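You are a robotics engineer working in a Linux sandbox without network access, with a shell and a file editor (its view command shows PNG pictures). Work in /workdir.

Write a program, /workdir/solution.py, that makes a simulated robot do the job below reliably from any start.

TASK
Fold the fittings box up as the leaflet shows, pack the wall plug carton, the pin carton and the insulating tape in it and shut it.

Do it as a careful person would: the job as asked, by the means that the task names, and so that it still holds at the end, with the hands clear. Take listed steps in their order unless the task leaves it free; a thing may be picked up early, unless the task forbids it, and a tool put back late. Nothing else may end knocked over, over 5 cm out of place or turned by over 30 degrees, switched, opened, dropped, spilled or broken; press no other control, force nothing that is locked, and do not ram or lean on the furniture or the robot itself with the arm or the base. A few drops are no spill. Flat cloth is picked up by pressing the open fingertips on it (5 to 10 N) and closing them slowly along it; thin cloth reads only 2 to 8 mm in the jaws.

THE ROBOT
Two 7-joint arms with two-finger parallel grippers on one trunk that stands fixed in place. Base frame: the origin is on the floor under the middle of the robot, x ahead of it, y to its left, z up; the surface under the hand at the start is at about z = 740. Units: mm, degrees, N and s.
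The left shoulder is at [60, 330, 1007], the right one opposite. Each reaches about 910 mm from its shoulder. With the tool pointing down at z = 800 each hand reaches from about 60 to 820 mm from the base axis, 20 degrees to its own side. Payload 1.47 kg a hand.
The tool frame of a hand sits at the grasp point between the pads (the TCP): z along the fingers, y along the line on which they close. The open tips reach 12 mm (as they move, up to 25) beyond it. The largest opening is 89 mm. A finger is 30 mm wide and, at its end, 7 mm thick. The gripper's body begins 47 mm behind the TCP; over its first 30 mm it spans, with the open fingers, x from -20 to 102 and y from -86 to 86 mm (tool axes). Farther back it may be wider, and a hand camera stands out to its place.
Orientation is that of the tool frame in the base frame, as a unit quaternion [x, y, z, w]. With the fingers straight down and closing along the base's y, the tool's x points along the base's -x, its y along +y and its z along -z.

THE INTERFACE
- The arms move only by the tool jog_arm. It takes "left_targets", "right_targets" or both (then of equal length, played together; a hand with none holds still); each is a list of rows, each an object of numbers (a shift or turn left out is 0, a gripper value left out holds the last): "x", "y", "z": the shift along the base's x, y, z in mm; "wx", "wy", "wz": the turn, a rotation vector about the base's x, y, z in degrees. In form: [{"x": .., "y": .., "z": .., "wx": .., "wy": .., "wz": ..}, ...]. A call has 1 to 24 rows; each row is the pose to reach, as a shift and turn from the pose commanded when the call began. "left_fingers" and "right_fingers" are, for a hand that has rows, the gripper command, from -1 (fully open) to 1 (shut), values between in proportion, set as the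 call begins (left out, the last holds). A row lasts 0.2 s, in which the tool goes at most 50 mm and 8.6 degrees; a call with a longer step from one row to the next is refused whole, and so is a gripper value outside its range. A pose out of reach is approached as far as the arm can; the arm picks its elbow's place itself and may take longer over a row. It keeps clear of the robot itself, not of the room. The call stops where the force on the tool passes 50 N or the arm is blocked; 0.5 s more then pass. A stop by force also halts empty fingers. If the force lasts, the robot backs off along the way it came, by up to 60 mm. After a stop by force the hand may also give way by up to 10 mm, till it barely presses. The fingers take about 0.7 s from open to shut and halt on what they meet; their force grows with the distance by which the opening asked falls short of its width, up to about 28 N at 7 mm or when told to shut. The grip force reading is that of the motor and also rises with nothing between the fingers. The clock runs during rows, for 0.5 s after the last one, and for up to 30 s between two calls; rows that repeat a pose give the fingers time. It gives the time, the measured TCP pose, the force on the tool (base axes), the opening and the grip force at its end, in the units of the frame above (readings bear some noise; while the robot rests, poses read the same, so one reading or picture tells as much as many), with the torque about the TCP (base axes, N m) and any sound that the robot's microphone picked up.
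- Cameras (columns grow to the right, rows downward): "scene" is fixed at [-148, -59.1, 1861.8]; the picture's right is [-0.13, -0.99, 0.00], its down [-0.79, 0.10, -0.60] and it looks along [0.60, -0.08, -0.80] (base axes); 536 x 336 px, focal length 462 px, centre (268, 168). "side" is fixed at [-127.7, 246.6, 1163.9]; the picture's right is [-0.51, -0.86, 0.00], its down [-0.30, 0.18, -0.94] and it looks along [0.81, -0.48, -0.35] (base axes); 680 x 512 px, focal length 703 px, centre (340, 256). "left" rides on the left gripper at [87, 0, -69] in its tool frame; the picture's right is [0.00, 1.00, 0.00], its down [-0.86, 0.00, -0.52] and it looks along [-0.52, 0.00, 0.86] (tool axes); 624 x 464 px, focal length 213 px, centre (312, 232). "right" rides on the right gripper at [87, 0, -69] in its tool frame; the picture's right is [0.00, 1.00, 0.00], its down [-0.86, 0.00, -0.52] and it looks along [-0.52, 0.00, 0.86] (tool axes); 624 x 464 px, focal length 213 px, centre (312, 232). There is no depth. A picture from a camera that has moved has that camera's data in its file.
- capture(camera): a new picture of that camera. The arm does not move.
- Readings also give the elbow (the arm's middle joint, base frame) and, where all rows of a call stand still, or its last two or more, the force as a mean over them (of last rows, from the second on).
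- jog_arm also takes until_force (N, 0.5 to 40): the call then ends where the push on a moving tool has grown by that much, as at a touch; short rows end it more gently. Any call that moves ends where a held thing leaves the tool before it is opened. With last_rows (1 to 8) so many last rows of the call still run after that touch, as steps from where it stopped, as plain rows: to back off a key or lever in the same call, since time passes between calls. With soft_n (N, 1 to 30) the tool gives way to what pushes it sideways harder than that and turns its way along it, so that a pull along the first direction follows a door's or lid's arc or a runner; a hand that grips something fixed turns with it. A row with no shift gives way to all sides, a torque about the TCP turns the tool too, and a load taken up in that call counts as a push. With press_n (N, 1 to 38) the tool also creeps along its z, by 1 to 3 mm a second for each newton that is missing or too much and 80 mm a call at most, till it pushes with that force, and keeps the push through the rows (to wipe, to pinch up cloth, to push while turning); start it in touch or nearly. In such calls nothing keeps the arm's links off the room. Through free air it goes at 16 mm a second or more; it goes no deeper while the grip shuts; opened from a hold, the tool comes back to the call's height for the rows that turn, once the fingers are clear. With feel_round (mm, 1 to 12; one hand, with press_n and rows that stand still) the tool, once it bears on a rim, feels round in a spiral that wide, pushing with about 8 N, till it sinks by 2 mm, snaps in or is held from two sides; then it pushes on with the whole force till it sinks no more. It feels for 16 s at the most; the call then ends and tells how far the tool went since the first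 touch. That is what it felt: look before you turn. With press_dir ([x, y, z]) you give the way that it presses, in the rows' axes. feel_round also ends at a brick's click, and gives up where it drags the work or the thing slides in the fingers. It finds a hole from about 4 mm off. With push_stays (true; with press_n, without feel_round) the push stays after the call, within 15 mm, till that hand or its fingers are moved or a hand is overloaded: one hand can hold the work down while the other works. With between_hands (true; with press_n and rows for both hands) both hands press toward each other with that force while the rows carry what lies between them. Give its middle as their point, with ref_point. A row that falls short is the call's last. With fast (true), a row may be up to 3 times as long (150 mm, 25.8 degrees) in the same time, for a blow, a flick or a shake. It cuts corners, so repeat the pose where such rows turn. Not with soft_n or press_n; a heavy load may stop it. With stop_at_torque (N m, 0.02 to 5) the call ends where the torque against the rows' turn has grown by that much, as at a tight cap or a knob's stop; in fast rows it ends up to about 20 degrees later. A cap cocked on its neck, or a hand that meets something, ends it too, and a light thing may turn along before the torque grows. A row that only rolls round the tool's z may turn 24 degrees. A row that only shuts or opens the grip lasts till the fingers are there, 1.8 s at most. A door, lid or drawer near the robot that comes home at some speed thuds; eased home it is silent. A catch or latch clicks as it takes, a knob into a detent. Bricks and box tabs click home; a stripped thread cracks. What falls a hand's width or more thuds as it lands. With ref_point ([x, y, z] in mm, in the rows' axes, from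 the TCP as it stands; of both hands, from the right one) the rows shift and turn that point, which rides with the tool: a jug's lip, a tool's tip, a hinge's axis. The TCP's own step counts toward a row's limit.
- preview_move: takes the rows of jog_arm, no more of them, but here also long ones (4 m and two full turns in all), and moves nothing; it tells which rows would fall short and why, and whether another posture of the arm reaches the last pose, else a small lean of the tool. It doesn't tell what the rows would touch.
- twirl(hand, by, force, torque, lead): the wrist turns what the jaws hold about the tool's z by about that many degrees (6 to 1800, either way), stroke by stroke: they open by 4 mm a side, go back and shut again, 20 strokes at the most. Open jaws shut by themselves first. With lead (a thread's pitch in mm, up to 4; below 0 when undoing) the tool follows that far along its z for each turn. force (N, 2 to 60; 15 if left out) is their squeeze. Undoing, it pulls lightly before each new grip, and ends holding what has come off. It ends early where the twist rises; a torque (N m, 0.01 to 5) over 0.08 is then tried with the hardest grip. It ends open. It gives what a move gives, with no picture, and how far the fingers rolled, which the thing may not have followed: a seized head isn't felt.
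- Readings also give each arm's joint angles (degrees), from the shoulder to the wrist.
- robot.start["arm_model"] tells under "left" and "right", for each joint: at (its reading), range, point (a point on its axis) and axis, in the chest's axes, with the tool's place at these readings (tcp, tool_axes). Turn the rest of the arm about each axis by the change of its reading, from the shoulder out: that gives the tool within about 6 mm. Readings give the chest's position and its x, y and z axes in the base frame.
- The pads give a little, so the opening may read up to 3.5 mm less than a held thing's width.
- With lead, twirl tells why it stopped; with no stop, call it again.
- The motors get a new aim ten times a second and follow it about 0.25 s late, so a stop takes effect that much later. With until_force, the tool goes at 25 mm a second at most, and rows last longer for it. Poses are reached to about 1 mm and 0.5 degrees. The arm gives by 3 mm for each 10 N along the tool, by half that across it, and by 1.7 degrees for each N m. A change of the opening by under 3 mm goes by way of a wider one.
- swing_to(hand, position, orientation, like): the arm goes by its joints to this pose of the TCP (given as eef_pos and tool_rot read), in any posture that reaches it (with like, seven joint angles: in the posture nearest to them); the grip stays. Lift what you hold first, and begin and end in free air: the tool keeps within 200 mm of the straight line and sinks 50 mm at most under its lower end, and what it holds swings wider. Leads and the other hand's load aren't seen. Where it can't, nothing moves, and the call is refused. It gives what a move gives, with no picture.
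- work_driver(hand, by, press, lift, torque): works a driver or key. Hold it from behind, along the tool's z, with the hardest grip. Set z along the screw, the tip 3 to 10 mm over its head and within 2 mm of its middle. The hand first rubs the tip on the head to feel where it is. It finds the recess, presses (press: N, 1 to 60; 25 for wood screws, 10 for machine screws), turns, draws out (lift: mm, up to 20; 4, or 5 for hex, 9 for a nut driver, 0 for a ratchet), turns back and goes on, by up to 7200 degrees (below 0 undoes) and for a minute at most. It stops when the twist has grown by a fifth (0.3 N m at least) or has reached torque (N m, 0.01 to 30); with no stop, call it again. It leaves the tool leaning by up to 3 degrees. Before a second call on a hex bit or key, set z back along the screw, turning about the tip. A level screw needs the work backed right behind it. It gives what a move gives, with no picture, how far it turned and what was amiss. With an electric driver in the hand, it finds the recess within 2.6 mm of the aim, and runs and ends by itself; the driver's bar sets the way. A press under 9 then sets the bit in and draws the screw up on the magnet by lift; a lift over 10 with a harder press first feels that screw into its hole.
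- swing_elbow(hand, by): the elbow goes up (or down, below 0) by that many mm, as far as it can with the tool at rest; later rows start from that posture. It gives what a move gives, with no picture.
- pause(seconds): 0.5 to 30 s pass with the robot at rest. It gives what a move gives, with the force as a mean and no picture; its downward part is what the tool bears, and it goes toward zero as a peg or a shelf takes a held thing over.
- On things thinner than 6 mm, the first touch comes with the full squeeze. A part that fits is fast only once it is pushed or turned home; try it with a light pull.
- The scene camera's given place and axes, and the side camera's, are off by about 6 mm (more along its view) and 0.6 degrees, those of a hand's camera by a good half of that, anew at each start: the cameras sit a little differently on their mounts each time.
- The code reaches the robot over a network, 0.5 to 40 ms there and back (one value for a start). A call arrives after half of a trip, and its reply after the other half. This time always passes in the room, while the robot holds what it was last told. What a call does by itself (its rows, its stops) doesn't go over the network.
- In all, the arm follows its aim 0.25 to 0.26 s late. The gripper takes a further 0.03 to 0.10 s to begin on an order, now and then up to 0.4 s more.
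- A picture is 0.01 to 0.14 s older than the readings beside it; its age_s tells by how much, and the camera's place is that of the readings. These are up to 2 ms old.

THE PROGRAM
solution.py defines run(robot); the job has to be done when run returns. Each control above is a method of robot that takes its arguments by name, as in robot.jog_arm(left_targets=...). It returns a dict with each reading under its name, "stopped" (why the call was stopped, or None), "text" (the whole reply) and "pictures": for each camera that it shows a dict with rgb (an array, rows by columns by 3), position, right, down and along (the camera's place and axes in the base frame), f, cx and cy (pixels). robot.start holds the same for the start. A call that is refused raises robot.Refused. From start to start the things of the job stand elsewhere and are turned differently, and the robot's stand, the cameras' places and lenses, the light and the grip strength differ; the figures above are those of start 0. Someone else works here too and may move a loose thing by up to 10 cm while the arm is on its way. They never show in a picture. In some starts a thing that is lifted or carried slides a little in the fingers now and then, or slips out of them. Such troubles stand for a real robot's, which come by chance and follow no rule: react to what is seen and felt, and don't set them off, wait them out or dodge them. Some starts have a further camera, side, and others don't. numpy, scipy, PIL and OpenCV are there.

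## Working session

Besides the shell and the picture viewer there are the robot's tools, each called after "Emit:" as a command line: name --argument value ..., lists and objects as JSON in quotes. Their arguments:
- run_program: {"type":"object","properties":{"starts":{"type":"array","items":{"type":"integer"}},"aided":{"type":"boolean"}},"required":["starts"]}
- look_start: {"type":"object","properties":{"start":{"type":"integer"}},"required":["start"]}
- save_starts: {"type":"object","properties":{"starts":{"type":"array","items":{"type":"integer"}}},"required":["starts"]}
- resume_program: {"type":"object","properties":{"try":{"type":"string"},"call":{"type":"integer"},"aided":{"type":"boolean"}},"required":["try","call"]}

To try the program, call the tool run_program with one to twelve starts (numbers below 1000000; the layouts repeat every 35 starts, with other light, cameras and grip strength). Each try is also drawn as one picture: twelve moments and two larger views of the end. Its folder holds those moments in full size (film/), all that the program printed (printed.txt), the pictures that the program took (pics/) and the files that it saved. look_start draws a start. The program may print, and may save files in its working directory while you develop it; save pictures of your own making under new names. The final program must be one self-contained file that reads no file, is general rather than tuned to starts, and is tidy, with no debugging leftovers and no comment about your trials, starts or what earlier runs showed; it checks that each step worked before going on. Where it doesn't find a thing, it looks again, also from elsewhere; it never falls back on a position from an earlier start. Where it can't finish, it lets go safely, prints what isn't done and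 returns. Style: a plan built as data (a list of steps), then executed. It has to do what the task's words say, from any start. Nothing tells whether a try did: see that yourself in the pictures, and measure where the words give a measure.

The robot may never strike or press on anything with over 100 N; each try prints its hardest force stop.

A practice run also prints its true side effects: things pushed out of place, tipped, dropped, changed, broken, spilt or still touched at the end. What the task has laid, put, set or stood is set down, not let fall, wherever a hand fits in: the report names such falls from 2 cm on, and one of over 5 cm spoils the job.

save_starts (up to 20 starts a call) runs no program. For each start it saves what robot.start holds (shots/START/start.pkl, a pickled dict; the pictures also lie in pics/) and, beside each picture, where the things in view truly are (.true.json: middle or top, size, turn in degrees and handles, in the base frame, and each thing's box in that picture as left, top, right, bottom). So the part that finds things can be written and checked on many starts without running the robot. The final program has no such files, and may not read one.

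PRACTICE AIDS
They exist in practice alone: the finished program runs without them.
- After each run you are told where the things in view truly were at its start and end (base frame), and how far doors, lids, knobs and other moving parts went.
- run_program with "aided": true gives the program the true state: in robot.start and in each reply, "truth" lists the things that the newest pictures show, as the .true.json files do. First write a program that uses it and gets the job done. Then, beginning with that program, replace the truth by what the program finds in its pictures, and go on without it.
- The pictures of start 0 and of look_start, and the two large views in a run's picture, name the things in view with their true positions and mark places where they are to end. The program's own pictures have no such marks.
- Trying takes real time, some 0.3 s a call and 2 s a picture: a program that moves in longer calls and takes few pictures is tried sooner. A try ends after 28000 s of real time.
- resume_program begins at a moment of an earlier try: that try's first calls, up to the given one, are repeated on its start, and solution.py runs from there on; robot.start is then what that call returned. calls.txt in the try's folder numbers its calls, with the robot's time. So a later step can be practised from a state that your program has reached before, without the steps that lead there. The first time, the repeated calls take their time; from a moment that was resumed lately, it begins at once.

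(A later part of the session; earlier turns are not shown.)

```bash
cd /workdir; sed -n 1,430p w/p4.py
```

```text
# ---------------------------------------------------------------- hand ways, in the box's axes, for its left side

FRONT_CREASE, BACK_CREASE = vec(0, -48.6, 1), vec(0, 48.3, 1)
LID_CREASE, TUCK_CREASE = vec(0, 52, 53), vec(0, 56, 147.3)
FLOOR_GRIP = tip((40, -33, 1), aim(Y, X))
FRONT_GRIP = tip((45, -75, 1), aim(rot(Z, 15) @ Y, X))
EARS_GRIP = tip((-77.5, 9, 16), lean(-90, 38, -90))
WALL_GRIP = tip((-78.5, 0, 22), lean(0, 0, -90))
LID_GRIP = tip((-25, 56, 125), lean(0, 0, 180))
PACKING_TILT = 10   # a packing hand leans away from the open lid by this much
IN_TRAY = lean(-90, PACKING_TILT, -90)
OVERHANG = 17       # how far the floor's middle is from the table's edge when the blank is gripped
PITCH = 12          # a hand that takes flat card slopes by this much, which keeps its wrist above the robot's base


def poke(u, v, z, tilt, yaw=0, width=0, finger=0):
    """The fingertips at a point, coming from the left with the camera to the front."""
    return tip((u, v, z), rot(Z, yaw) @ lean(180, tilt, -90), width, finger)


def raised(pose, height):
    return Pose((*pose.p[:2], max(height, pose.p[2])), pose.R)


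def under_card(grip):
    """A sloping hand whose open fingers lie above and below flat card, without lifting it."""
    return about(grip(0, 0, TIP), X, -PITCH) * grip + -5 * Z


def front_way(start, end):
    """Raises the front wall while the box goes from one place to another (base axes)."""
    return [mix(start, end, t) * about(FRONT_CREASE, X, -PITCH - (90 - PITCH) * t) * FRONT_GRIP for t in np.linspace(0, 1, 9)]


def floor_way(blank):
    """Comes up to the overhanging blank, reaches in over its front wall and lifts its floor (base axes)."""
    reach = under_card(FLOOR_GRIP)
    return [blank * pose for pose in (reach + vec(0, -80, 100), reach + vec(0, -80, 7), reach, about(BACK_CREASE, X, -PITCH) * FLOOR_GRIP)]


def edge_ways(edge):
    """Folds the back wall against the table's edge (base axes): the way there, the last push, the way back."""
    def held(pitch, d, z):
        return edge * Pose((0, d, z), rot(X, -pitch)) * Pose(-BACK_CREASE) * FLOOR_GRIP

    def sunk(pitch, angle, off=0):
        c, s = cos_sin(angle)
        return held(pitch, -43 * c - s - off, c - 43 * s)

    there = [held(PITCH, 55, 2), held(22, 30, 1), held(45, -10, 1), held(60, -40, 1)] + [sunk(60, a) for a in (20, 40, 60, 76)]
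    back = [sunk(45, 82, 7), sunk(32, 82, 12), held(28, -25, 13)] + [held(PITCH, OVERHANG + 48, z) for z in (13, 1)]
    return there, [sunk(60, a) for a in (82, 86, 90, 94, 98)], back


def ear_ways(back):
    """Pushes an ear round, far past square: the way there and the way out."""
    sign = -1 if back else 1

    def behind(angle, off=0):
        c, s = cos_sin(angle)
        if back:
            radius, tilt, yaw, crease = 32, 57, np.interp(angle, (0, 70, 140), (0, 15, 18)), vec(-78.4, 52.5, 20)
        else:
            radius, tilt, yaw, crease = np.interp(angle, (20, 60, 120, 145), (30, 21, 21, 30)), 45, 0, vec(-78.4, -48.5, 13)
        touch = crease + radius * vec(-c, sign * s, 0) + (1 + off) * vec(-s, -sign * c, 0)
        return poke(*touch + rot(Z, yaw) @ vec(-4, sign * np.clip(angle - 90, -15, 15), 0), tilt, yaw)

    there = [behind(0, 10) + vec(-45, 0, 15), behind(0, 10)] + [behind(a) for a in (20, 40, 60, 75, 90, 105, 120, 135, 150, 172 if back else 165)]
    return there, [behind(a, 3) for a in (145, 120, 105, 90)] + [behind(90) + vec(-70, 0, 15)]


def ears_pitched(angle):
    """Pitching the pinched ears toward each other draws the back wall upright."""
    return about(vec(-78, -7, 26), X, -angle) * EARS_GRIP + vec(0, 0, -4)


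def under_flap(u, z, tilt, width=0):
    return poke(u, 0, z, tilt, 0, width, -1)


def outside_wall(u, z, tilt, width):
    return poke(u, 0, z, tilt, 0, width, 1)


def behind_wing(angle, off=0):
    c, s = cos_sin(angle)
    touch = vec(-72.5, 55, 108) + np.interp(angle, (120, 160), (28, 33)) * vec(-c, -s, 0) + (1 + off) * vec(-s, c, 0)
    R = rot(Z, np.interp(angle, (0, 60, 150), (-15, 0, 15))) @ lean(180, 60, 0)
    return tip(touch + vec(-5 * s, -7 * np.clip((angle - 90) / 20, -1, 1), 0), R)


def tuck_bent(angle):
    return about(TUCK_CREASE, X, angle) * tip((-12, 56, 165), lean(0, 40, 0))


def over_lid(radius, angle, pitch, finger):
    """One of two parted fingertips on an arc about the lid's crease."""
    c, s = cos_sin(angle)
    return tip(LID_CREASE + radius * vec(0, -s, c), lean(-90, pitch, 0), 36, finger)


def lid_way(ajar):
    """Straddles the edge of a lid that leans forward by so much, which curls the tuck in, and draws it down."""
    arc = [over_lid(87, angle, np.interp(angle, (25, 80), (0, 25)), 1) for angle in np.linspace(ajar + 12, 86, 11)]
    return [arc[0] + rot(X, ajar) @ (50 * Z)] + arc


SIDE_VIEW = poke(-190, 20, 110, 50)
NUDGE = [poke(*point, 58, -20) for point in ((-150, 90, 30), (-74, 90, 24), (-66, 70, 26), (-66, 63, 26), (-66, 63, 26), (-66, 66, 26),
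                                             (-66, 70, 26), (-66, 74, 26), (-74, 90, 24), (-160, 90, 30))]
EARS_WAY = [SIDE_VIEW] + [pose for back in (True, False) for way in ear_ways(back) for pose in way]
PINCH_WAY = [EARS_GRIP + 80 * Z, EARS_GRIP, ears_pitched(38)]
ROLL_WAY = [under_flap(-215, 110, 52), under_flap(-215, 12, 52), under_flap(-128, 66, 45), outside_wall(-84, 33, 45, 40), outside_wall(-83, 14, 0, 40)]
WING_IN = [behind_wing(0, 18) + vec(-70, 0, 30), behind_wing(0, 18)] + [behind_wing(a) for a in (10, 30, 50, 70, 90, 110, 130, 150, 164)]
WING_OUT = [behind_wing(a, 4) for a in (150, 125, 100, 85)] + [behind_wing(85) + vec(-70, -10, 40), behind_wing(85) + vec(-110, -10, 130)]
BACKSTOP = [poke(0, 66, 36, 64, -24) + shift for shift in (vec(-190, 10, 90), vec(-130, 30, 20), vec(0, 12, 0), 0)]
TUCK_WAY = [tuck_bent(a) for a in (0, 15, 30, 50, 70, 88, 105)]
PUSH_LID = [over_lid(*row, -1) for row in ((57, 73, 18), (59, 78, 10), (61, 83, 2), (62, 87, -4), (62, 91, -8))]


def for_side(way, side):
    return [sided(pose, side) for pose in way]


HANDY = ((535, 472, 480), (10, -95, 215), (-91, -74, -55))     # x, y and yaw that suit both arms at a table turned -90, -45 and 0
FOLDING = [(hand, for_side(way, hand)) for way in (ROLL_WAY, EARS_WAY[::3]) for hand in HANDS] + [
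    ('left', PINCH_WAY), ('left', NUDGE[:4]), ('right', front_way(Pose(), Pose())[-1:])]
CLOSING = [('left', BACKSTOP), ('right', [sided(LID_GRIP, 'right')] + TUCK_WAY[::3]), ('left', [LID_GRIP + 90 * Z, LID_GRIP])] + [
    (hand, for_side(WING_IN[::3], hand)) for hand in HANDS] + [('right', lid_way(0)[::5] + PUSH_LID[-1:])] + [
    (hand, [Pose((0, 0, z), IN_TRAY) for z in (150, 30)]) for hand in HANDS]


def hand_balls(pose, width=0):
    balls = np.vstack([Arm.fingers(width), Arm.HAND[:-1]])
    return np.c_[pose(balls[:, :3]), balls[:, 3]]


def card_balls(way, folds):
    """Points all over the card, all along its way."""
    points = np.vstack([part for rim, _ in Box(Pose(), folds).rims() for part in (rim[::2], (rim[::4] + rim.mean(0)) / 2)])
    return np.vstack([np.c_[pose(points), np.zeros(len(points))] for pose in along(way, 25, 5)])


def lowest(balls, table):
    return balls[balls[:, 2] - balls[:, 3] < table + 32]


LOW_WAYS = [for_side(way, hand) for way in (ROLL_WAY[:3], EARS_WAY) for hand in HANDS] + [NUDGE, PINCH_WAY]
HANDS_SWEEP = lowest(np.vstack([hand_balls(pose) for way in LOW_WAYS for pose in along(way)]), 0)


# ---------------------------------------------------------------- the job

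class Job:
    """What is known of the box, the table and the things, and the steps that work on them."""

    def __init__(self, robot):
        self.rig = Rig(robot)
        self.eyes = Eyes(self.rig)
        self.rig.solids['trunk'] = (Pose(), vec(-150, -430, 0), vec(155, 430, 740))
        self.box = self.table = self.edge = self.folding = self.closing = None
        self.things = {}        # name: pose of each thing that lies on the table
        self.views = []         # the latest pictures of the box

    # ---- looking

    def on_box(self, way, side='left'):
        return self.box.pose * sided(way, side) if isinstance(way, Pose) else [self.on_box(pose, side) for pose in way]

    def nearer(self, point):
        return min(HANDS, key=lambda hand: np.linalg.norm(point - self.rig.arm[hand].shoulder))

    def lookout(self, hand, point, bearing=0, distance=280, tilt=0):
        """A pose from which a hand's camera sees a point; far points are seen with a lean."""
        x, y = (point - self.rig.arm[hand].shoulder)[:2]
        outward = math.degrees(math.atan2(y, x))
        R = lean(outward + 180, max(tilt, np.interp(math.hypot(x, y), (450, 900), (0, 45))), outward + bearing)
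        return Pose(point - distance * R[:, 2], R)

    def look_from(self, hand, pose):
        self.rig.enter(hand, [pose])
        self.rig.grip(hand, 0)
        return self.eyes.view(hand)

    def rest(self, *hands):
        for hand in hands:
            home = Pose((390, -410 * SIDE[hand], TOP + 290), lean(0, 0, 0))
            if gap(self.rig.aimed[hand], home)[0] > 20:
                self.rig.enter(hand, [home])

    def see(self, hands=HANDS, **spread):
        """Finds the box anew. Creases that are named may be that far from what is expected; returns all angles."""
        spread = {name.replace('_', ' '): value for name, value in spread.items()}
        spread.setdefault('others', 4)
        for _ in range(2):
            self.rig.wait(0.5)
            self.views = [self.eyes.view(hand) for hand in hands]
            fits = [self.eyes.fit(self.views, self.box, spread)]
            if fits[0][1] < 0.6:
                fits.append(self.eyes.fit(self.views, self.eyes.search(self.views, self.box, 120, (-25, 0, 25)), spread))
            box, found = max(fits, key=lambda fit: fit[1])
            if found > 0.3:
                self.settle(box.pose)
                return box.folds
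        raise Failed('the box is not to be seen')

    def settle(self, pose):
        """Notes where the box stands, for the arms to keep clear of it."""
        self.box.pose = pose
        if self.box.folds['back']:
            self.rig.card['tray'] = (pose, vec(-80, -50, 0), vec(80, 50, 54))
            self.rig.card['lid'] = (pose, vec(-100, 48, 0), vec(100, 66, 54 if self.box.folds['lid'] > 45 else 193))

    def on_table(self, point, margin=0):
        t, d = self.table.inv()(point)[:2]
        return t > margin and margin < d < self.rig.solids['wall'][1][1] - margin and t < 780

    def in_box(self, point):
        return box_distance(self.box.pose.inv()(point)[:2], vec(-70, -42), vec(70, 42)) == 0

    def find(self, name):
        """Looks for a thing where it was last seen, then over the box and all along the table."""
        spots = [self.things[name].p] if name in self.things else []
        for spot in spots + [self.box.pose.p] + [self.table(t, d, 0) for t, d in ((100, 280), (550, 230), (100, 80), (330, 250), (750, 200))]:
            hand = self.nearer(spot)
            self.rest(OTHER[hand])
            pose = self.eyes.thing([self.look_from(hand, self.lookout(hand, spot, distance=300))], THINGS[name], TOP, self.on_table)
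            if pose:
                self.things[name] = pose
                self.rest(hand)
                return
        raise Failed(f'the {name} is not to be found')

    def note_room(self, views):
        self.table = self.eyes.table(views, self.box.pose)
        leaflet = self.eyes.stand(views, self.table)
        left, front = vec(0, 400) if leaflet is None else leaflet - 10
        self.rig.solids.update(table=(self.table, vec(0, 0, -TOP), vec(1500, 800, -20)),
                               leaflet=(self.table * Pose((left, front, 0), rot(X, -27)), vec(0, 0, 0), vec(1100, 100, 300)),
                               others=(self.table, vec(695, 220, 0), vec(1500, 600, 110)),
                               wall=(self.table, vec(-1500, front + 195, -TOP), vec(2500, front + 300, 2000)))

    def survey(self):
        """Finds the blank, the table and the things, and from several views how the cameras sit."""
        views = [self.eyes.view(hand, self.rig.robot.start['pictures'][hand]) for hand in HANDS]
        self.box = self.eyes.blank(views)
        if self.box:
            self.note_room(views)
        self.rest('left')
        for attempt in range(3):
            for hand in ('right', 'left'):
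                spot = self.box.pose(0, 40, 0) if self.box else vec(550, -250 * SIDE[hand], TOP)
                views += [self.look_from(hand, self.lookout(hand, spot, *how)) for how in ((-65, 310), (65, 240))]
                self.rest(hand)
            self.box = self.eyes.blank(views[-2:]) or self.eyes.blank(views[-4:])
            if self.box:
                self.box, found = self.eyes.fit(views[-4:] if attempt else views, self.box, {'others': 0.3}, calibrate=True)
                if min(self.eyes.fit([view], self.box, {'others': 0.3}, fixed=True)[1] for view in views[-4:]) > 0.5:
                    break
        else:
            raise Failed('the blank is not to be found')
        self.box = Box(self.box.pose)
        self.note_room(views)
        for name, thing in THINGS.items():
            pose = self.eyes.thing(views, thing, TOP, self.on_table)
            if pose:
                self.things[name] = pose
            else:
                self.find(name)
        self.rest(*HANDS)

    # ---- choosing places

    def easiest(self, options, ways, count):
        """Of the best few (penalty, choice) options, the choice with which the arms get through their ways best."""
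        best, winner = math.inf, None
        for cost, choice in sorted(options, key=lambda option: option[0])[:count]:
            for hand, way in ways(choice):
                if cost >= best:
                    break
                cost += self.rig.ease(hand, way)
            if cost < best:
                best, winner = cost, choice
        return best, winner

    def choose_places(self):
        """Where to fold the back wall, where the side walls, and where to pack and shut the box."""
        front = self.table.inv()(self.rig.solids['leaflet'][0].p)[1]

        def round_about(wanted):
            for x, y, yaw in itertools.product(range(-45, 46, 15), range(-90, 91, 15), range(-8, 9, 4)):
                place = shifted(wanted, x, y, yaw)
                t, d = self.table.inv()(place([(u, v, 0) for u in (-80, 80) for v in (-50, 55)]))[:, :2].T
                if t.min() > 20 and d.min() > -15 and d.max() < front - 130:
                    yield (x ** 2 + (y / 2) ** 2 + (5 * yaw) ** 2) / 35 + max(0, -d.min()), place

        def hindrance(place):
            rooms = [room_between(HANDS_SWEEP[::3], THINGS[name].solid(place.inv() * spot)) for name, spot in self.things.items()]
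            return 10 * np.sum(np.array(rooms) < 14) + max(0, self.table.inv()(place(-250, 145, 0))[1] - front + 90) / 4

        handy = flat(*(np.interp(self.table.yaw, (-90, -45, 0), values) for values in HANDY), TOP)
        self.folding = self.easiest([(cost + hindrance(place), place) for cost, place in round_about(handy)], lambda place: (
            (hand, [place * pose for pose in way]) for hand, way in FOLDING), 60)[1]
        self.closing = self.easiest(round_about(self.folding), lambda place: (
            (hand, [place * pose for pose in way]) for hand, way in CLOSING), 60)[1]
        edges = [self.table * flat(t, 0, 0) for t in range(220, 461, 20)]
        self.edge = self.easiest([(gap(edge, self.box.pose)[0] / 8, edge) for edge in edges], lambda edge: [
            ('right', self.edge_way(edge * flat(0, OVERHANG, 0), edge))], 13)[1]

    def edge_way(self, blank, edge):
        """All that the right hand does from coming up to the blank until it holds the front wall upright."""
        there, _, back = edge_ways(edge)
        return floor_way(blank) + there[1::2] + back[1:] + front_way(blank, self.folding)[::2]

    # ---- moving things

    def room_for(self, balls, name):
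        """The least gap between some balls and what stands on the table, one thing aside."""
        solids = [solid for key, solid in self.rig.solids.items() if key != 'table'] + list(self.rig.card.values())
        solids += [THINGS[key].solid(place) for key, place in self.things.items() if key != name]
        return min(room_between(balls, solid) for solid in solids)

    def grasps(self, name, place, upright):
        """Ways to take a thing, best first: penalty, hand, the hand's pose on the thing, and the width gripped."""
        thing, found = THINGS[name], []
        bearings = range(0, 360, 30) if thing.round else (0, 180) if upright else (0, 90, 180, 270)
        leans = [(-PACKING_TILT, 0)] if upright else [(tilt, skew) for tilt in (0, 25, 42, 55) for skew in (0, -15, 15, -30, 30)]
        for hand, bearing, (tilt, skew) in itertools.product(HANDS, bearings, leans):
            width = thing.size[1] if bearing % 180 == 0 else thing.size[0]
            grasp = flat(0, 0, bearing + skew) * tip((-tilt / 7, 0, 6 + 10 * abs(cos_sin(tilt)[1])), lean(180, tilt, 0), width)
            stretch = np.linalg.norm((place * grasp)(0, 0, -247) - self.rig.arm[hand].shoulder)
            if stretch < 640:
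                squeeze = max(0, 6 - self.room_for(hand_balls(place * grasp, min(width + 24, WIDE)), name))
                found.append((max(tilt, 0) / 4 + 1.5 * abs(skew) + (width - thing.size[1]) / 3 + max(0, stretch - 600) / 2 + 12 * squeeze, hand, grasp, width))
        return sorted(found, key=lambda option: option[0])

    def hover(self, pose):
        return pose * Pose((0, 0, -60)) + 50 * Z

    def has(self, name, hand, width):
        """Whether a hand holds a thing. If not, it draws back and the thing is looked for."""
        rig = self.rig
        if abs(rig.width(hand) - width) < 6:
            return True
        rig.let_go(hand, min(rig.width(hand) + 8, WIDE))
        rig.go(hand, raised(rig.aimed[hand], TOP + 240))
        self.find(name)
        return False

    def take(self, name, hand, grasp, width, route):
        """Grips a thing after a last look at it, in a posture that suits its route. Says whether that worked."""
        rig, thing, known = self.rig, THINGS[name], self.things[name]
        hover = self.hover(known * grasp)
        self.rest(OTHER[hand])
        rig.enter(hand, [hover + 110 * Z, hover] + [place * grasp for place in [known] + route])
        rig.go(hand, hover, min(width + 24, WIDE))
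        rig.wait(0.5)
        seen = self.eyes.thing([self.eyes.view(hand)], thing, TOP, self.on_table)
        if seen:
            turn = 0 if thing.round else wrapped(2 * (seen.yaw - known.yaw)) / 2
            self.things[name] = seen = flat(*seen.p[:2], known.yaw + turn, TOP)
            if gap(seen, known)[0] > 25 or abs(turn) > 25:
                rig.go(hand, hover + 110 * Z)
                return False
            rig.go(hand, seen * grasp + 35 * Z)
            if not rig.move({hand: seen * grasp}, step=8, until_force=8):
                rig.grip(hand, 0)
        return self.has(name, hand, width)

    def bring(self, name, hand, grasp, width, route):
        """Carries a thing through some poses of its own. Says whether it is still held."""
        way = [place * grasp for place in route]
        self.rig.go(hand, [raised(self.rig.aimed[hand], way[0].p[2])] + way, step=30)
        return self.has(name, hand, width)

    def set_down(self, name, hand, grasp, place, play):
        """Lowers a thing till it touches, and lets go if that is at its place. Says whether it was."""
        rig, above, goal = self.rig, self.rig.aimed[hand], place * grasp
        rig.move({hand: goal + -8 * Z}, step=8, until_force=3)
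        there = rig.at(hand).p[2] < goal.p[2] + 13
        if there:
            rig.let_go(hand, min(rig.width(hand) + play, WIDE))
            self.things[name] = place
        rig.go(hand, raised(above, goal.p[2] + 50), step=25)
        return there

    def parkings(self, name, hand, grasp, width, busy, dislike):
        """Some (penalty, route) options for setting a thing down where it is clear of some balls."""
        thing, start, shoulder, options = THINGS[name], self.things[name], self.rig.arm[hand].shoulder, []
        spots = self.table(grid(np.arange(45, 641, 15), np.arange(45, 561, 15), [0]).reshape(-1, 3))
        reach = np.linalg.norm((spots - shoulder)[:, :2], axis=1)
        costs = np.linalg.norm(spots - start.p, axis=1) / 25 + np.clip(np.abs(reach - 480) - 130, 0, 60) / 4
        near = cKDTree(busy[:, :2]).query(spots[:, :2])[0] < thing.size[1] / 2 + 12
        for i, turn in itertools.product([i for i in np.argsort(costs) if not near[i] and reach[i] < 900], (0, -30, 30, -60, 60, -90, 90)):
            swung = math.degrees(np.angle(complex(*(spots[i] - shoulder)[:2]) / complex(*(start.p - shoulder)[:2])))
            end = flat(*spots[i, :2], start.yaw + swung + turn, TOP)
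            if np.linalg.norm((end * grasp)(0, 0, -247) - shoulder) > 635:
                continue
            room = self.room_for(np.vstack([hand_balls(end * grasp, width + 24), np.c_[end(thing.corners), 0 * thing.corners[:, 0] + 5]]), name)
            if room > 8 and room_between(busy, thing.solid(end)) > 13:
                route = [mix(start, end, t) + 35 * Z for t in (0.2, 0.4, 0.6, 0.8, 1)] + [end]
                if self.room_for(np.vstack([hand_balls(place * grasp, width) for place in route]), name) > 8:
                    options.append((costs[i] + abs(turn) / 15 + max(0, 30 - room) / 2 + dislike(end), route))
            if len(options) >= 80:
                break
        return options

    def park(self, name, busy, dislike):
        """Moves a thing to a free spot clear of some balls. `dislike` gives a penalty for each place."""
        start = self.things[name]
        takes = sorted(((cost + self.rig.ease(hand, [self.hover(start * grasp), start * grasp]) / 2, hand, grasp, width)
                        for cost, hand, grasp, width in self.grasps(name, start, False)[:14]), key=lambda take: take[0])
        options = []
        for cost, hand, grasp, width in takes[:4]:
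            extra, route = self.easiest(self.parkings(name, hand, grasp, width, busy, dislike), lambda route: [
                (hand, [self.hover(start * grasp), start * grasp, route[-1] * grasp])], 8)
            options.append((cost + extra, hand, grasp, width, route))
        cost, hand, grasp, width, route = min(options, key=lambda option: option[0], default=(math.inf,) * 5)
        if cost > 400:
            raise Failed(f'there is no room to put the {name} aside')
        if self.take(name, hand, grasp, width, route) and self.bring(name, hand, grasp, width, route[:-1]):
            if not self.set_down(name, hand, grasp, route[-1], 20):
                self.rig.go(hand, [place * grasp for place in route[-2::-1]] + [self.things[name] * grasp + 35 * Z], step=30)
                self.set_down(name, hand, grasp, self.things[name], 20)
                self.rig.go(hand, self.hover(self.things[name] * grasp) + 110 * Z)
                for other in list(self.things):
                    self.find(other)
            else:
```

```bash
cd /workdir; sed -n 431,860p w/p4.py
```

```text
                self.rig.go(hand, self.hover(route[-1] * grasp) + 110 * Z)

    def awkward(self, name, place, upright):
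        return min([grasp[0] for grasp in self.grasps(name, place, upright)], default=100)

    def make_room(self, for_folding):
        """Puts aside what lies on the blank or in its way to the edge; later, what is in the way of the folding."""
        goal = self.edge * flat(0, OVERHANG, 0)
        busy = card_balls([self.box.pose, goal], {})
        later = np.vstack([lowest(card_balls([goal, self.folding, self.closing], {'back': 70}), TOP),
                           np.c_[self.folding(HANDS_SWEEP[:, :3]), HANDS_SWEEP[:, 3]]])
        if for_folding:
            busy = np.vstack([busy, later])
        for _ in range(9):
            names = [name for name, place in self.things.items() if room_between(busy, THINGS[name].solid(place)) < 10]
            if not names:
                return
            name = min(names, key=lambda name: self.awkward(name, self.things[name], False))

            def dislike(place):
                from_tray = box_distance(self.closing.inv()(place.p), vec(-100, -50, 0), vec(100, 66, 0))
                return min(self.awkward(name, place, True), 20) + max(0, 100 - from_tray) + 25 * (room_between(later, THINGS[name].solid(place)) < 12)

            self.park(name, busy, dislike)
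        raise Failed('things stay in the way')

    # ---- folding the tray

    def overhangs(self):
        """Whether the blank lies so that a finger can go under its floor, clear of the table's edge."""
        off = self.edge.inv() * self.box.pose
        return abs(off.p[0]) < 35 and abs(off.yaw) < 10 and -27 < off([(25, -33, 0), (55, -33, 0)])[:, 1].max() < -8

    def slide_to_edge(self):
        """Presses on the blank and slides it till its front hangs over the table's edge."""
        rig, goal, gain = self.rig, self.edge * flat(0, OVERHANG, 0), 1.0
        hand = self.nearer(self.box.pose.p)
        self.rest(OTHER[hand])
        grips = [tip((0, 60, 0), lean(0, 0, bearing), 66) for bearing in (-90, 0, 90, 180)]
        press = min(grips, key=lambda grip: rig.ease(hand, [self.on_box(grip) + 230 * Z, self.on_box(grip), goal * grip]))
        rig.enter(hand, [self.on_box(press) + 230 * Z, self.on_box(press), goal * press])
        rig.grip(hand, 66)
        self.see([hand], others=0.5)
        for _ in range(8):
            if self.overhangs():
                return
            start = self.box.pose
            end = mix(start, goal, gain)
            rig.go(hand, start * press + 14 * Z)
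            rig.go(hand, [start * press + -3 * Z] * 2, step=7)
            rig.go(hand, end * press + -3 * Z, step=25)
            rig.go(hand, [end * press + 30 * Z, goal * press + 230 * Z])
            self.see([hand], others=0.5)
            gain = float(np.clip(0.95 * gap(start, end)[0] / (gap(start, self.box.pose)[0] + 0.1), 1, 1.6))
        raise Failed('the blank does not slide')

    def holds_card(self, hand, thickness=2):
        return abs(self.rig.width(hand) - thickness) < 0.55 * thickness

    def pinch(self, hand, thickness=2):
        self.rig.grip(hand, 0)
        if not self.holds_card(hand, thickness):
            raise Failed(f'the {hand} hand missed the card')

    def pinch_floor(self):
        way = floor_way(self.box.pose)
        self.rig.go('right', way[2], step=15)
        self.rig.go('right', way[2] + 4 * Z, 12)
        self.rig.go('right', way[3], step=15)
        self.pinch('right')

    def grip_floor(self):
        """The right hand pinches the floor and the front wall together, while the left one watches."""
        rig = self.rig
        for _ in range(3):
            self.rest('right')
            rig.enter('left', [self.lookout('left', self.box.pose(-80, 40, 0), distance=350, tilt=30)])
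            rig.grip('left', 0)
            rig.enter('right', self.edge_way(self.box.pose, self.edge))
            rig.grip('right', 26)
            self.see(['left'], others=0.5)
            if self.overhangs():
                rig.go('right', floor_way(self.box.pose)[1])
                self.pinch_floor()
                return
            self.slide_to_edge()
        raise Failed('the blank does not stay at the edge')

    def fold_back_wall(self):
        """Bends the back wall far past upright against the table's edge, so that it stays up."""
        rig, place = self.rig, self.edge * flat(0, OVERHANG, 0)
        there, push, back = edge_ways(self.edge)
        for again in (True, False):
            try:
                rig.go('right', there, step=25)
                for pose in push:
                    rig.go('right', pose, step=8)
                    if np.linalg.norm(rig.force('right')) > 10:
                        break
                rig.wait(5)
            finally:
                rig.move({'right': push[0]}, step=10)
                rig.go('right', back, step=15)
            rig.grip('right', 12)
            rig.go('right', place * under_card(FLOOR_GRIP) + 4 * Z, step=15)
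            rig.go('right', [place * under_card(grip) for grip in (FLOOR_GRIP, FRONT_GRIP)], 26, step=15)
            view = self.eyes.view('left')
            self.box = max((Box(place, {'back': angle}) for angle in range(4, 101, 8)), key=lambda box: view.support(place, box.rims()))
            if self.see(['left'], back=10)['back'] > 64:
                return
            if again:
                self.pinch_floor()
        raise Failed('the back wall does not stay up')

    def raise_front_wall(self):
        """The right hand takes the front wall alone, turns it upright and keeps hold of it."""
        way = front_way(self.box.pose, self.folding)
        self.rig.go('right', way[0], step=15)
        self.pinch('right')
        self.rig.enter('left', self.ears_way(self.folding, 'left', 130))
        self.rig.go('right', way[1:])
        self.box.folds.update(front=88, back=71)
        self.settle(self.folding)
        if not self.holds_card('right'):
            raise Failed('the front wall slipped out')

    @staticmethod
    def ears_way(place, hand, height=0):
        way = [SIDE_VIEW + vec(-height / 2, 0, height)] + EARS_WAY[::3] + (NUDGE[:4] if hand == 'left' else [])
        return [place * pose for pose in for_side(way, hand)]

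    def fold_ears(self, hand):
        """Folds both ears of a side in. On the left the back wall is then nudged forward."""
        rig, ears = self.rig, {f'{hand} back ear': ear_ways(True), f'{hand} front ear': ear_ways(False)}
        if hand == 'right':
            rig.enter(hand, self.ears_way(self.box.pose, hand, 40))
        rig.go(hand, self.on_box(SIDE_VIEW, hand), 0)
        self.see(back=8)
        for _ in range(3):
            for name, (there, out) in ears.items():
                rig.go(hand, self.on_box(there, hand), step=20)
                rig.wait(4)
                rig.go(hand, self.on_box(out, hand), step=20)
                self.box.folds[name] = 94
            if hand == 'left':
                rig.go(hand, self.on_box(NUDGE), step=25)
                self.box.folds['back'] = 77
            rig.go(hand, self.on_box(SIDE_VIEW, hand))
            self.see(back=8)
            ears = {name: way for name, way in ears.items() if not self.eyes.folded(self.views[HANDS.index(hand):][:1], self.box, name)}
            if not ears:
                return
        raise Failed(f'the {hand} ears do not stay in')

    def hold_ears(self):
        """The left hand pinches the tips of both left ears, which holds the front and the back wall upright."""
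        rig = self.rig
        rig.enter('left', self.on_box(PINCH_WAY), [self.on_box(way, 'right') for way in (EARS_WAY[::3], ROLL_WAY)])
        rig.go('left', self.on_box(EARS_GRIP + 50 * Z), 24)
        rig.go('left', self.on_box(EARS_GRIP), step=20)
        self.pinch('left')
        rig.go('left', self.on_box([ears_pitched(angle) for angle in (0, 10, 20, 30, 38)]), turn=4)
        rig.let_go('right', 25)
        rig.go('right', rig.aimed['right'] + 110 * Z)
        rig.go('left', rig.aimed['left'] + 3 * Z)
        rig.go('right', rig.aimed['right'] + self.box.pose.R @ vec(80, -60, 40))
        self.box.folds.update({'back': 88, 'left back ear': 90, 'left front ear': 90})
        if not self.holds_card('left'):
            raise Failed('the ears slipped out')

    def roll_wall(self, hand):
        """Lifts a side flap, rolls it over the ears and presses the ridge till its tabs click home."""
        rig, holder = self.rig, OTHER[hand]

        def go(*way, width=None, **options):
            rig.go(hand, self.on_box(way, hand), width, **options)

        ahead = [self.closing * sided(WALL_GRIP, hand)] if hand == 'right' else []
        rig.enter(hand, self.on_box(ROLL_WAY, hand) + ahead)
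        rig.grip(hand, 0)
        self.see()
        held, clicks = rig.aimed[holder], rig.clicks
        tilt = about(vec(-81 * SIDE[hand], 0, 0), Y, -9 * SIDE[hand])
        rig.both({holder: self.box.pose * tilt * self.box.pose.inv() * held, hand: self.on_box(under_flap(-215, 12, 52), hand)}, turn=4)
        go(under_flap(-176, 12, 52), step=20)
        rig.both({holder: held, hand: self.on_box(under_flap(-168, 28, 52), hand)}, turn=4)
        go(under_flap(-150, 50, 50), under_flap(-128, 66, 45), step=15)
        go(under_flap(-122, 66, 45, 40), width=40)
        go(under_flap(-90, 66, 45, 40), step=15)
        go(outside_wall(-84.5, 33, 45, 40), step=15)
        go(outside_wall(-83, 28, 30, 40), outside_wall(-83, 22, 15, 40), outside_wall(-83, 14, 0, 40), step=10, turn=5)
        for across in (-78, -80, -76):
            go(outside_wall(-82.5, 12, 0, 20), width=20)
            rig.grip(hand, 20)
            go(outside_wall(-82, 12, 0, 7), width=0)
            rig.grip(hand, 0)
            rig.grip(hand, 20)
            go(outside_wall(-88, 70, 0, 20))
            go(outside_wall(across, 62, 0, 0), width=0)
            go(outside_wall(across, 46, 0, 0), step=5)
            go(outside_wall(across, 66, 0, 0))
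            if rig.clicks > clicks:
                self.box.folds.update({f'{hand} {name}': 90 for name in ('outer', 'ridge', 'inner')})
                return
            go(outside_wall(-88, 66, 0, 40), width=40)
            go(outside_wall(-88, 14, 0, 40), step=15)
        raise Failed(f'the {hand} wall does not lock')

    def grip_wall(self):
        self.rig.go('right', self.on_box(WALL_GRIP + 45 * Z, 'right'), 24)
        self.rig.go('right', self.on_box(WALL_GRIP, 'right'), step=20)
        self.pinch('right', 6.5)

    def hold_wall(self):
        """The right hand takes the box over by its finished wall."""
        self.grip_wall()
        self.rig.let_go('left', 24)
        self.rig.go('left', [self.rig.aimed['left'] + self.box.pose.R @ shift for shift in (vec(0, 0, 110), vec(-80, -30, 140))])
        self.box.folds.update(front=86, back=86)

    def leave(self, hand):
        """Takes a hand up and off to its own side of the box."""
        local = self.box.pose.inv() * self.rig.aimed[hand]
        height = max(local.p[2], 110)
        self.rig.go(hand, self.on_box([raised(local, height), Pose((230 * SIDE[hand], min(local.p[1], -10), max(height, 190)), local.R)]))

    def set_tray(self):
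        """Slides the tray, held by its right wall, to where it is packed and shut, and lets go of it."""
        self.leave('left')
        self.rig.go('right', self.closing * self.box.pose.inv() * self.rig.aimed['right'], step=20)
        self.settle(self.closing)
        self.rig.let_go('right', 18)
        self.leave('right')
        self.see()

    # ---- packing and shutting

    def route_to_tray(self, name, grasp, side, turn):
        """A thing's poses on its way to one side of the open lid, where it is turned by about so much."""
        box, start = self.box.pose, self.things[name]
        turn += wrapped(self.slot(name, grasp).yaw - start.yaw - turn)
        u, v = box.inv()(start.p)[:2]
        route = [Pose(box(*corner, 32), start.R) for corner in ((u, v), (side * max(side * u, 255), v))]
        route += [Pose(box(255 * side, -10, 32), rot(Z, turn * t) @ start.R) for t in (0, 0.33, 0.66, 1)]
        return route + [Pose(box(195 * side, -10, 45), route[-1].R)]

    def slot(self, name, grasp):
        return Pose(self.box.pose(THINGS[name].slot), self.box.pose.R @ IN_TRAY @ grasp.R.T)

    def route_into_tray(self, name, grasp, side):
        slot, (u, v, _) = self.slot(name, grasp), THINGS[name].slot
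        return [Pose(self.box.pose(*point, 70), slot.R) for point in ((195 * side, -10), (u, -6), (u, v))] + [slot]

    def packings(self, name):
        """Some (penalty, choice) options for taking a thing from above and bringing it into the tray."""
        start = self.things[name]
        for (cost, hand, grasp, width), side in itertools.product(self.grasps(name, start, True), (-1, 1)):
            least = wrapped(self.slot(name, grasp).yaw - start.yaw)
            for turn in (turn for turn in (least - 360, least, least + 360) if abs(turn) < 260):
                route = self.route_to_tray(name, grasp, side, turn)
                room = self.room_for(np.vstack([hand_balls(pose, width) for pose in along([place * grasp for place in route[:-1]], 40, 20)]), name)
                route += self.route_into_tray(name, grasp, side)
                yield cost + abs(turn) / 20 + 6 * max(0, 10 - room) + 10 * (side != SIDE[hand]), (hand, grasp, width, side, turn, route)

    def put_in(self, name, hand, grasp, width, side):
        """Looks where the tray stands, sets a held thing down in it and checks that it lies there."""
        for _ in range(3):
            self.see([hand])
            route = self.route_into_tray(name, grasp, side)
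            if not self.bring(name, hand, grasp, width, route[:-1]):
                return
            if self.set_down(name, hand, grasp, route[-1], 8):
                self.rig.go(hand, self.on_box(Pose((0, -15, 190), lean(0, 0, -90))), 60)
                self.see([hand])
                self.leave(hand)
                if not self.eyes.thing(self.views, THINGS[name], route[-1].p[2], self.in_box):
                    self.find(name)
                return
            self.rig.go(hand, [place * grasp for place in route[1::-1]], step=30)
        raise Failed(f'the {name} does not go into the tray')

    def pack(self, name):
        """Sets a thing down in the tray, after fetching it nearer if it cannot be taken from above."""
        for attempt in range(8):
            start = self.things[name]
            if self.in_box(start.p):
                del self.things[name]
                return
            self.rest(OTHER[self.nearer(start.p)])
            cost, choice = self.easiest(self.packings(name), lambda choice: [
                (choice[0], [place * choice[1] for place in [start] + choice[-1]])], 12)
            if cost > 100 + 30 * attempt:
                self.park(name, vec(*start.p, 0)[None], lambda place: 3 * self.awkward(name, place, True))
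                continue
            hand, grasp, width, side, turn, route = choice
            if self.take(name, hand, grasp, width, route) and self.bring(name, hand, grasp, width, self.route_to_tray(name, grasp, side, turn)):
                self.put_in(name, hand, grasp, width, side)
        raise Failed(f'the {name} could not be packed')

    def fold_wing(self, hand):
        """One hand pinches the upright lid while the other pushes a wing round, far past square."""
        rig, holder, name = self.rig, OTHER[hand], f'{hand} wing'
        rig.enter(holder, self.on_box([LID_GRIP + 110 * Z, LID_GRIP], holder) + (self.on_box(TUCK_WAY[::3]) if holder == 'right' else []))
        rig.grip(holder, 60)
        rig.enter(hand, self.on_box(WING_OUT[-1:] + WING_IN[::2], hand))
        rig.grip(hand, 0)
        self.see()
        rig.go(holder, self.on_box(LID_GRIP + 90 * Z, holder))
        rig.go(holder, self.on_box(LID_GRIP, holder), step=25)
        self.pinch(holder)
        for _ in range(3):
            rig.go(hand, self.on_box(WING_IN, hand), step=20)
            rig.wait(4)
            rig.go(hand, self.on_box(WING_OUT, hand), step=20)
            self.box.folds[name] = 96
            self.see()
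            if self.eyes.folded(self.views, self.box, name):
                break
        else:
            raise Failed(f'the {name} does not stay in')
        if holder == 'left':
            rig.let_go(holder, 30)
            rig.go(holder, [rig.aimed[holder] + self.box.pose.R @ shift for shift in (vec(0, 0, 100), vec(-200, -30, 100))])
            rig.go(hand, rig.aimed[hand] + 40 * Z)

    def fold_tuck(self):
        """The left fingers go behind the box as a stop; the right ones bend the tuck over."""
        rig = self.rig
        rig.enter('left', self.on_box(BACKSTOP))
        rig.go('left', self.on_box(BACKSTOP[:-1]), 0)
        rig.go('left', self.on_box(BACKSTOP[-1]), step=10)
        rig.let_go('right', 16)
        rig.go('right', self.on_box(TUCK_WAY[0]))
        self.pinch('right')
        rig.go('right', self.on_box(TUCK_WAY[1:]))
        rig.wait(4)
        rig.go('right', self.on_box([tuck_bent(85), tuck_bent(62)]))
        rig.let_go('right', 20)
        off = rig.aimed['right'] * Pose((0, 0, -55))
        rig.go('right', [off, off + self.box.pose.R @ vec(0, -25, 60)])
        self.box.folds['tuck'] = 61

    def shut_lid(self):
        """One fingertip draws the lid down with the tuck curled in; the other pushes it home."""
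        rig, way = self.rig, lid_way(0)
        above = way[0] + 40 * Z
        rig.enter('right', self.on_box([above] + way[::5] + PUSH_LID[-1:]))
        rig.grip('right', 36)
        for _ in range(3):
            rig.go('right', self.on_box([raised(way[0], 190), way[0]]))
            rig.go('right', self.on_box(way[1:]), step=10)
            rig.go('right', self.on_box(PUSH_LID), step=10, turn=4)
            rig.wait(4)
            rig.go('right', rig.aimed['right'] + 80 * Z, step=15)
            rig.go('right', self.on_box(above))
            self.box.folds.update(back=91, lid=90, tuck=85)
            self.see(['right'])
            if self.eyes.folded(self.views, self.box, 'lid'):
                return
            self.box.folds.update(lid=self.eyes.likeliest(self.views, self.box, 'lid', range(0, 71, 5))[1], tuck=62)
            way = lid_way(self.see(['right'], lid=8, tuck=12)['lid'])
        raise Failed('the lid does not stay shut')

    def clear_hands(self):
        self.rig.go('left', self.on_box(BACKSTOP[-2::-1]), step=25)
        self.rest(*HANDS)

    def give_up(self):
        """Sets down what the hands hold, opens them a little and draws them back."""
        rig = self.rig
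        for hand in HANDS:
            rig.aimed[hand] = rig.at(hand)
            holding = rig.last[hand + '_gripper_force'] > 5
            if holding and rig.width(hand) > 25:
                rig.move({hand: Pose((*rig.aimed[hand].p[:2], TOP + 25), rig.aimed[hand].R)}, step=8, until_force=3)
            if holding:
                rig.let_go(hand, min(rig.width(hand) + 16, WIDE))
            if rig.aimed[hand].p[2] < TOP + 230:
                back = rig.aimed[hand] * Pose((0, 0, -90))
                rig.move({hand: [back, raised(back, TOP + 250)]}, step=20)


PLAN = [
    ('find the box and the things', Job.survey),
    ('choose where to work', Job.choose_places),
    ("clear the blank's way", Job.make_room, False),
    ('slide the blank to the edge', Job.slide_to_edge),
    ('make room for folding', Job.make_room, True),
    ('grip the blank', Job.grip_floor),
    ('fold the back wall up', Job.fold_back_wall),
    ('fold the front wall up', Job.raise_front_wall),
    ('fold the left ears in', Job.fold_ears, 'left'),
    ('hold the walls by the left ears', Job.hold_ears),
    ('fold the right ears in', Job.fold_ears, 'right'),
    ('roll the right wall', Job.roll_wall, 'right'),
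    ('hold the right wall', Job.hold_wall),
    ('roll the left wall', Job.roll_wall, 'left'),
    ('set the tray down', Job.set_tray),
    ('pack the wall plug carton', Job.pack, 'wall plug carton'),
    ('pack the pin carton', Job.pack, 'pin carton'),
    ('pack the insulating tape', Job.pack, 'insulating tape'),
    ('fold the right wing in', Job.fold_wing, 'right'),
    ('fold the left wing in', Job.fold_wing, 'left'),
    ('fold the tuck', Job.fold_tuck),
    ('shut the lid', Job.shut_lid),
    ('take the hands away', Job.clear_hands),
]


def run(robot):
    job = Job(robot)
    for done, (title, step, *arguments) in enumerate(PLAN):
        try:
            step(job, *arguments)
        except (Failed, robot.Refused) as trouble:
            print(f'Could not {title}: {trouble}.')
            print('Not done:', '; '.join(entry[0] for entry in PLAN[done:]))
            job.give_up()
            return
    print('The box is folded, packed and shut.')
```

```bash
cd /workdir; cat w/dev2.py w/mk.sh; cat runs/048_start5/log.txt | cut -c1-220
```

```text
# ================================================================ dev harness (never in the final program)
import pickle, time, traceback
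np.set_printoptions(precision=1, suppress=True, linewidth=200)
LOG = open('log.txt', 'w')
def say(*a): print(*a, file=LOG, flush=True)
class DevRig(Rig):
    n = 0
    def __init__(self, robot):
        super().__init__(robot); self.T = {}; self.note(robot.start)
    def note(self, rep):
        for t in rep.get('truth') or []: self.T[t['name'].replace('fittings box ', '')] = dict(t, t=self.last['time'])
    def call(self, control, **a):
        self.n += 1
        try: rep = super().call(control, **a)
        except self.robot.Refused as e: say('   REFUSED', control, str(e)[:200]); raise
        self.note(rep)
        if rep.get('stopped') and 'as much as was asked' not in rep['stopped']: say(f'   [{self.n}] stopped:', rep['stopped'][:90], self.width('left'), self.width('right'))
        for l in rep.get('text', '').split('\n'):
            if l.startswith('heard'): say(f'   [{self.n}]', l[:80])
        if control != 'capture':
            print(self.n, control, f"{self.last['time']:.0f}", self.state(), *(f"{h[0]}: {self.at(h).p.round()} F{self.force(h).round()} w{self.width(h)} {self.J(h)}" for h in HANDS), file=FULL, flush=True)
            for h in HANDS:
                if np.linalg.norm(self.force(h)) > 22: say(f'   [{self.n}] force', h, self.force(h))
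        if control == 'swing_to' and np.abs(np.array(a['like']) - self.last[a['hand'] + '_joint angles']).max() > 12: say('   swing wanted', np.round(a['like']), 'got', self.J(a['hand']))
        return rep
    def ranked_postures(self, hand, way, pa):
        q, c = super().ranked_postures(hand, way, pa)
        if c[0] > 70: say('   posture', hand, np.round(np.degrees(q[0])), 'cost', round(c[0]))
        return q, c
    def J(self, h): return np.round(self.last[h + '_joint angles']).astype(int)
    def true_box(self):
        t = self.T.get('fittings box'); return t and flat(*t['centre'][:2], t['yaw'], TOP)
    def state(self):
        sh = lambda n: ''.join(w[0] for w in n.replace('wing', 'G').split()).upper()
        done = self.clicks > 1
        s = ' '.join(f"{sh(n)}={t['now']:.0f}" + ('' if t['t'] == self.last['time'] else '?') for n, t in sorted(self.T.items()) if abs(t.get('now', 0)) > 2.5 and not (done and ('ear' in n or n.count(' ') > 1 and 'wing' not in n)))
        t = self.T.get('fittings box')
        if t and JOB and JOB[0].box: s += f" | {np.round(JOB[0].box.pose.inv()(t['centre'])).astype(int)} {wrapped(t['yaw'] - JOB[0].box.pose.yaw):.0f} tilt {t['tilt']}"
        return s
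FULL = open('full.txt', 'w'); JOB = []
class DevEyes(Eyes):
    def fit(self, views, box, spread, **k):
        r = super().fit(views, box, spread, **k); self.found = r[1]; return r
    def view(self, hand, picture=None):
        picture = picture or self.rig.picture(hand)
        pickle.dump(dict(hand=hand, pic={k: v for k, v in picture.items() if k != 'rgb'}, bulk=self.rig.bulk(), offsets=self.offsets, tints=self.tints, T=self.rig.T, now=self.rig.last['time'],
                         box=JOB[0].box and (JOB[0].box.pose.p, JOB[0].box.pose.R, JOB[0].box.folds)), open(f'view_{self.rig.n:03d}_{hand}.pkl', 'wb'))
        return super().view(hand, picture)
    def folded(self, views, box, name):
        a = super().folded(views, box, name); sc = [sum(v.rim_seen(Box(box.pose, box.folds | {name: x}), name) for v in views) for x in range(0, 111, 5)]
        say('   folded', name, a, round(max(sc[17:]), 1), round(max(sc[:15]), 1), 5 * int(np.argmax(sc))); return a
Rig, Eyes0, Eyes = DevRig, Eyes, DevEyes
class DevJob(Job):
    def see(self, *a, **k):
        before = self.box.pose; folds = super().see(*a, **k)
        say(f'   see [{self.rig.n}] found {self.eyes.found:.2f} moved {(before.inv() * self.box.pose).p[:2]} {wrapped(self.box.pose.yaw - before.yaw):.1f} fw {folds["front"]:.0f} bw {folds["back"]:.0f} lid {folds["lid"]:.0f} :', self.rig.state())
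        return folds
    def err(self, name):
        t = self.rig.T.get(name); p = self.things.get(name)
        return f"{name[:4]} {(p.p - t['centre'])[:2]} {0 if THINGS[name].round else wrapped(2 * (p.yaw - t['yaw'])) / 2:.0f} z{t['centre'][2] - TOP:.0f} t{t['tilt']}" if t and p else ''
    def survey(self):
        super().survey(); say('   offsets', *[o.round(2).tolist() for o in self.eyes.offsets.values()], 'table', self.table.p[:2], round(self.table.yaw, 2), 'leaflet', self.table.inv()(self.rig.solids['leaflet'][0].p)[:2], *map(self.err, THINGS))
    def choose_places(self):
        super().choose_places(); say('   W', self.folding.p[:2], round(self.folding.yaw), 'C', self.closing.p[:2], round(self.closing.yaw), 'edge', self.table.inv()(self.edge.p)[0].round())
    def find(self, name):
        say('   find', name); super().find(name); say('   found', self.err(name))
    def take(self, name, hand, grasp, width, route):
        a = self.table.inv()(self.things[name].p)[:2].round(); r = super().take(name, hand, grasp, width, route)
        say(f'   take [{self.rig.n}]', hand, 'tilt', round(math.degrees(math.acos(-grasp.R[2, 2]))), round(grasp.yaw), a, r, self.rig.width(hand), self.err(name)); return r
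    def set_down(self, name, hand, grasp, place, play):
        r = super().set_down(name, hand, grasp, place, play)
        say(f'   set_down [{self.rig.n}]', self.table.inv()(place.p)[:2].round(), r, self.err(name)); return r
def plain(v):
    if isinstance(v, Pose): return ('#pose', v.p, v.R)
    if isinstance(v, Box): return ('#box', plain(v.pose), v.folds)
    if isinstance(v, dict): return {k: plain(x) for k, x in v.items()}
    if isinstance(v, (tuple, list)): return type(v)(map(plain, v))
    return v
def rich(v):
    if isinstance(v, tuple) and v and isinstance(v[0], str): return Pose(*v[1:]) if v[0] == '#pose' else Box(rich(v[1]), v[2])
    if isinstance(v, dict): return {k: rich(x) for k, x in v.items()}
    if isinstance(v, (tuple, list)): return type(v)(map(rich, v))
    return v
def run(robot):
    if RESUME:
        st = rich(pickle.load(open(f'/workdir/runs/{RESUME}/state_{FIRST}.pkl', 'rb')))
        class Again:
            Refused = robot.Refused
            start = {**st['rig']['last'], 'arm_model': st['model'], **robot.start}
            def __getattr__(s, k): return getattr(robot, k)
        job = DevJob(Again()); vars(job).update(st['job']); vars(job.rig).update(st['rig']); vars(job.eyes).update(st['eyes'])
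    else: job = DevJob(robot)
    JOB.append(job); g = job.rig; t0 = time.time()
    for i, (title, step, *a) in list(enumerate(PLAN))[FIRST:LAST + 1] + [(LAST + 1, (None, None))]:
        pickle.dump(plain(dict(model=g.robot.start['arm_model'], job={k: v for k, v in vars(job).items() if k not in ('rig', 'eyes', 'views')}, eyes=dict(tints=job.eyes.tints, offsets=job.eyes.offsets),
                               rig={**{k: v for k, v in vars(g).items() if k not in ('robot', 'arm')}, 'last': {k: v for k, v in g.last.items() if k != 'pictures'}})), open(f'state_{i}.pkl', 'wb'))
        if not title: break
        say(f'== {i} {title} [{g.n}] t={g.last["time"]:.0f} real={time.time() - t0:.0f}', g.state())
        try: getattr(job, step.__name__)(*a)
        except (Failed, robot.Refused) as e:
            say('FAILED', e, g.J('left'), g.J('right'), g.state()); print(f'FAILED {i} {title} [{g.n}]: {e}')
            if GIVE_UP: job.give_up()
            return
        except Exception: say(traceback.format_exc()); print('CRASH', i, traceback.format_exc()[-300:]); return
    say('END', g.state(), f'real={time.time() - t0:.0f}'); print('END', g.state())
#!/bin/bash
# mk.sh final | mk.sh [LAST [RUN FIRST]]
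cd /workdir
cat w/p1.py w/p2.py w/p3.py w/p4.py > solution.py
if [ "$1" != final ]; then
L=${1:-$(python3 -c "import solution;print(len(solution.PLAN)-1)")}
if [ -n "$2" ]; then R=$(basename $(ls -d runs/$2* | head -1))
 echo "RESUME, FIRST, LAST, GIVE_UP = '$R', $3, $L, False" >> solution.py; python3 -c "import pickle;print('$R','call',pickle.load(open('runs/$R/state_$3.pkl','rb'))['rig']['n'] if $3 else 0)"
else echo "RESUME, FIRST, LAST, GIVE_UP = None, 0, $L, False" >> solution.py; fi
cat w/dev2.py >> solution.py; fi
python3 -m py_compile solution.py
== 17 pack the insulating tape [269] t=426 real=0 BW=87 FW=87 | [1 0 1] 1 tilt 0
   take [277] left tilt 10 120 [195. 315.] True 51.2 insu [-0.9  0.1] 0 z9 t0
   see [280] found 0.89 moved [ 0.7 -0.6] 0.9 fw 86 bw 83 lid 0 : BW=87 FW=87 | [1 0 1] -0 tilt 0
   set_down [285] [207. 110.] True insu [-1.2 -0.5] 0 z28 t0
   see [288] found 0.94 moved [ 0. -0.] -0.8 fw 85 bw 88 lid -1 : BW=87 FW=87 | [1 0 1] 0 tilt 0
== 18 fold the right wing in [289] t=459 real=24 BW=87 FW=87 | [1 0 1] 0 tilt 0
   see [296] found 0.81 moved [-2.6  0.6] 0.2 fw 88 bw 87 lid -2 : BW=87 FW=87? | [3 0 1] 0 tilt 0
   see [305] found 0.82 moved [0.9 5.4] 0.1 fw 87 bw 88 lid 1 : BW=87 FW=87? L=3 RLG=96 | [2 0 1] 0 tilt 0
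   folded right wing True 4.3 1.1 90
== 19 fold the left wing in [308] t=493 real=54 BW=87? FW=87? RLG=96 | [2 0 1] 0 tilt 0
   see [315] found 0.81 moved [0.5 3.4] -0.4 fw 83 bw 89 lid 0 : BW=87 FW=87 RLG=96 | [ 1 -4  1] 1 tilt 0
   see [324] found 0.90 moved [-0.6  5. ] -0.2 fw 87 bw 87 lid 3 : BW=87 FW=87 LLG=94 L=3 RLG=96 | [ 1 -1  1] -0 tilt 0
   folded left wing True 6.1 1.2 90
== 20 fold the tuck [324] t=523 real=83 BW=87 FW=87 LLG=94 L=3 RLG=96 | [ 1 -1  1] -0 tilt 0
== 21 shut the lid [335] t=548 real=115 BW=87 FW=87? LLG=94 RLG=96 TF=61 | [0 0 1] 1 tilt 0
   see [346] found 0.87 moved [-1.  3.] -0.3 fw 87 bw 90 lid 82 : BW=92 FW=86? LLG=94 L=91 RLG=96 TF=88? | [0 0 1] 0 tilt 0
   folded lid True 7.6 4.5 95
== 22 take the hands away [346] t=570 real=135 BW=92 FW=86? LLG=94 L=91 RLG=96 TF=88? | [0 0 1] 0 tilt 0
END BW=92? FW=86 LLG=94? L=91 RLG=96 TF=88 | [0 0 1] 0 tilt 0 real=140
```

```bash
cd /workdir; w/mk.sh; tail -c 300 solution.py | head -3
```

```text
e()); print(f'FAILED {i} {title} [{g.n}]: {e}')
            if GIVE_UP: job.give_up()
            return
```

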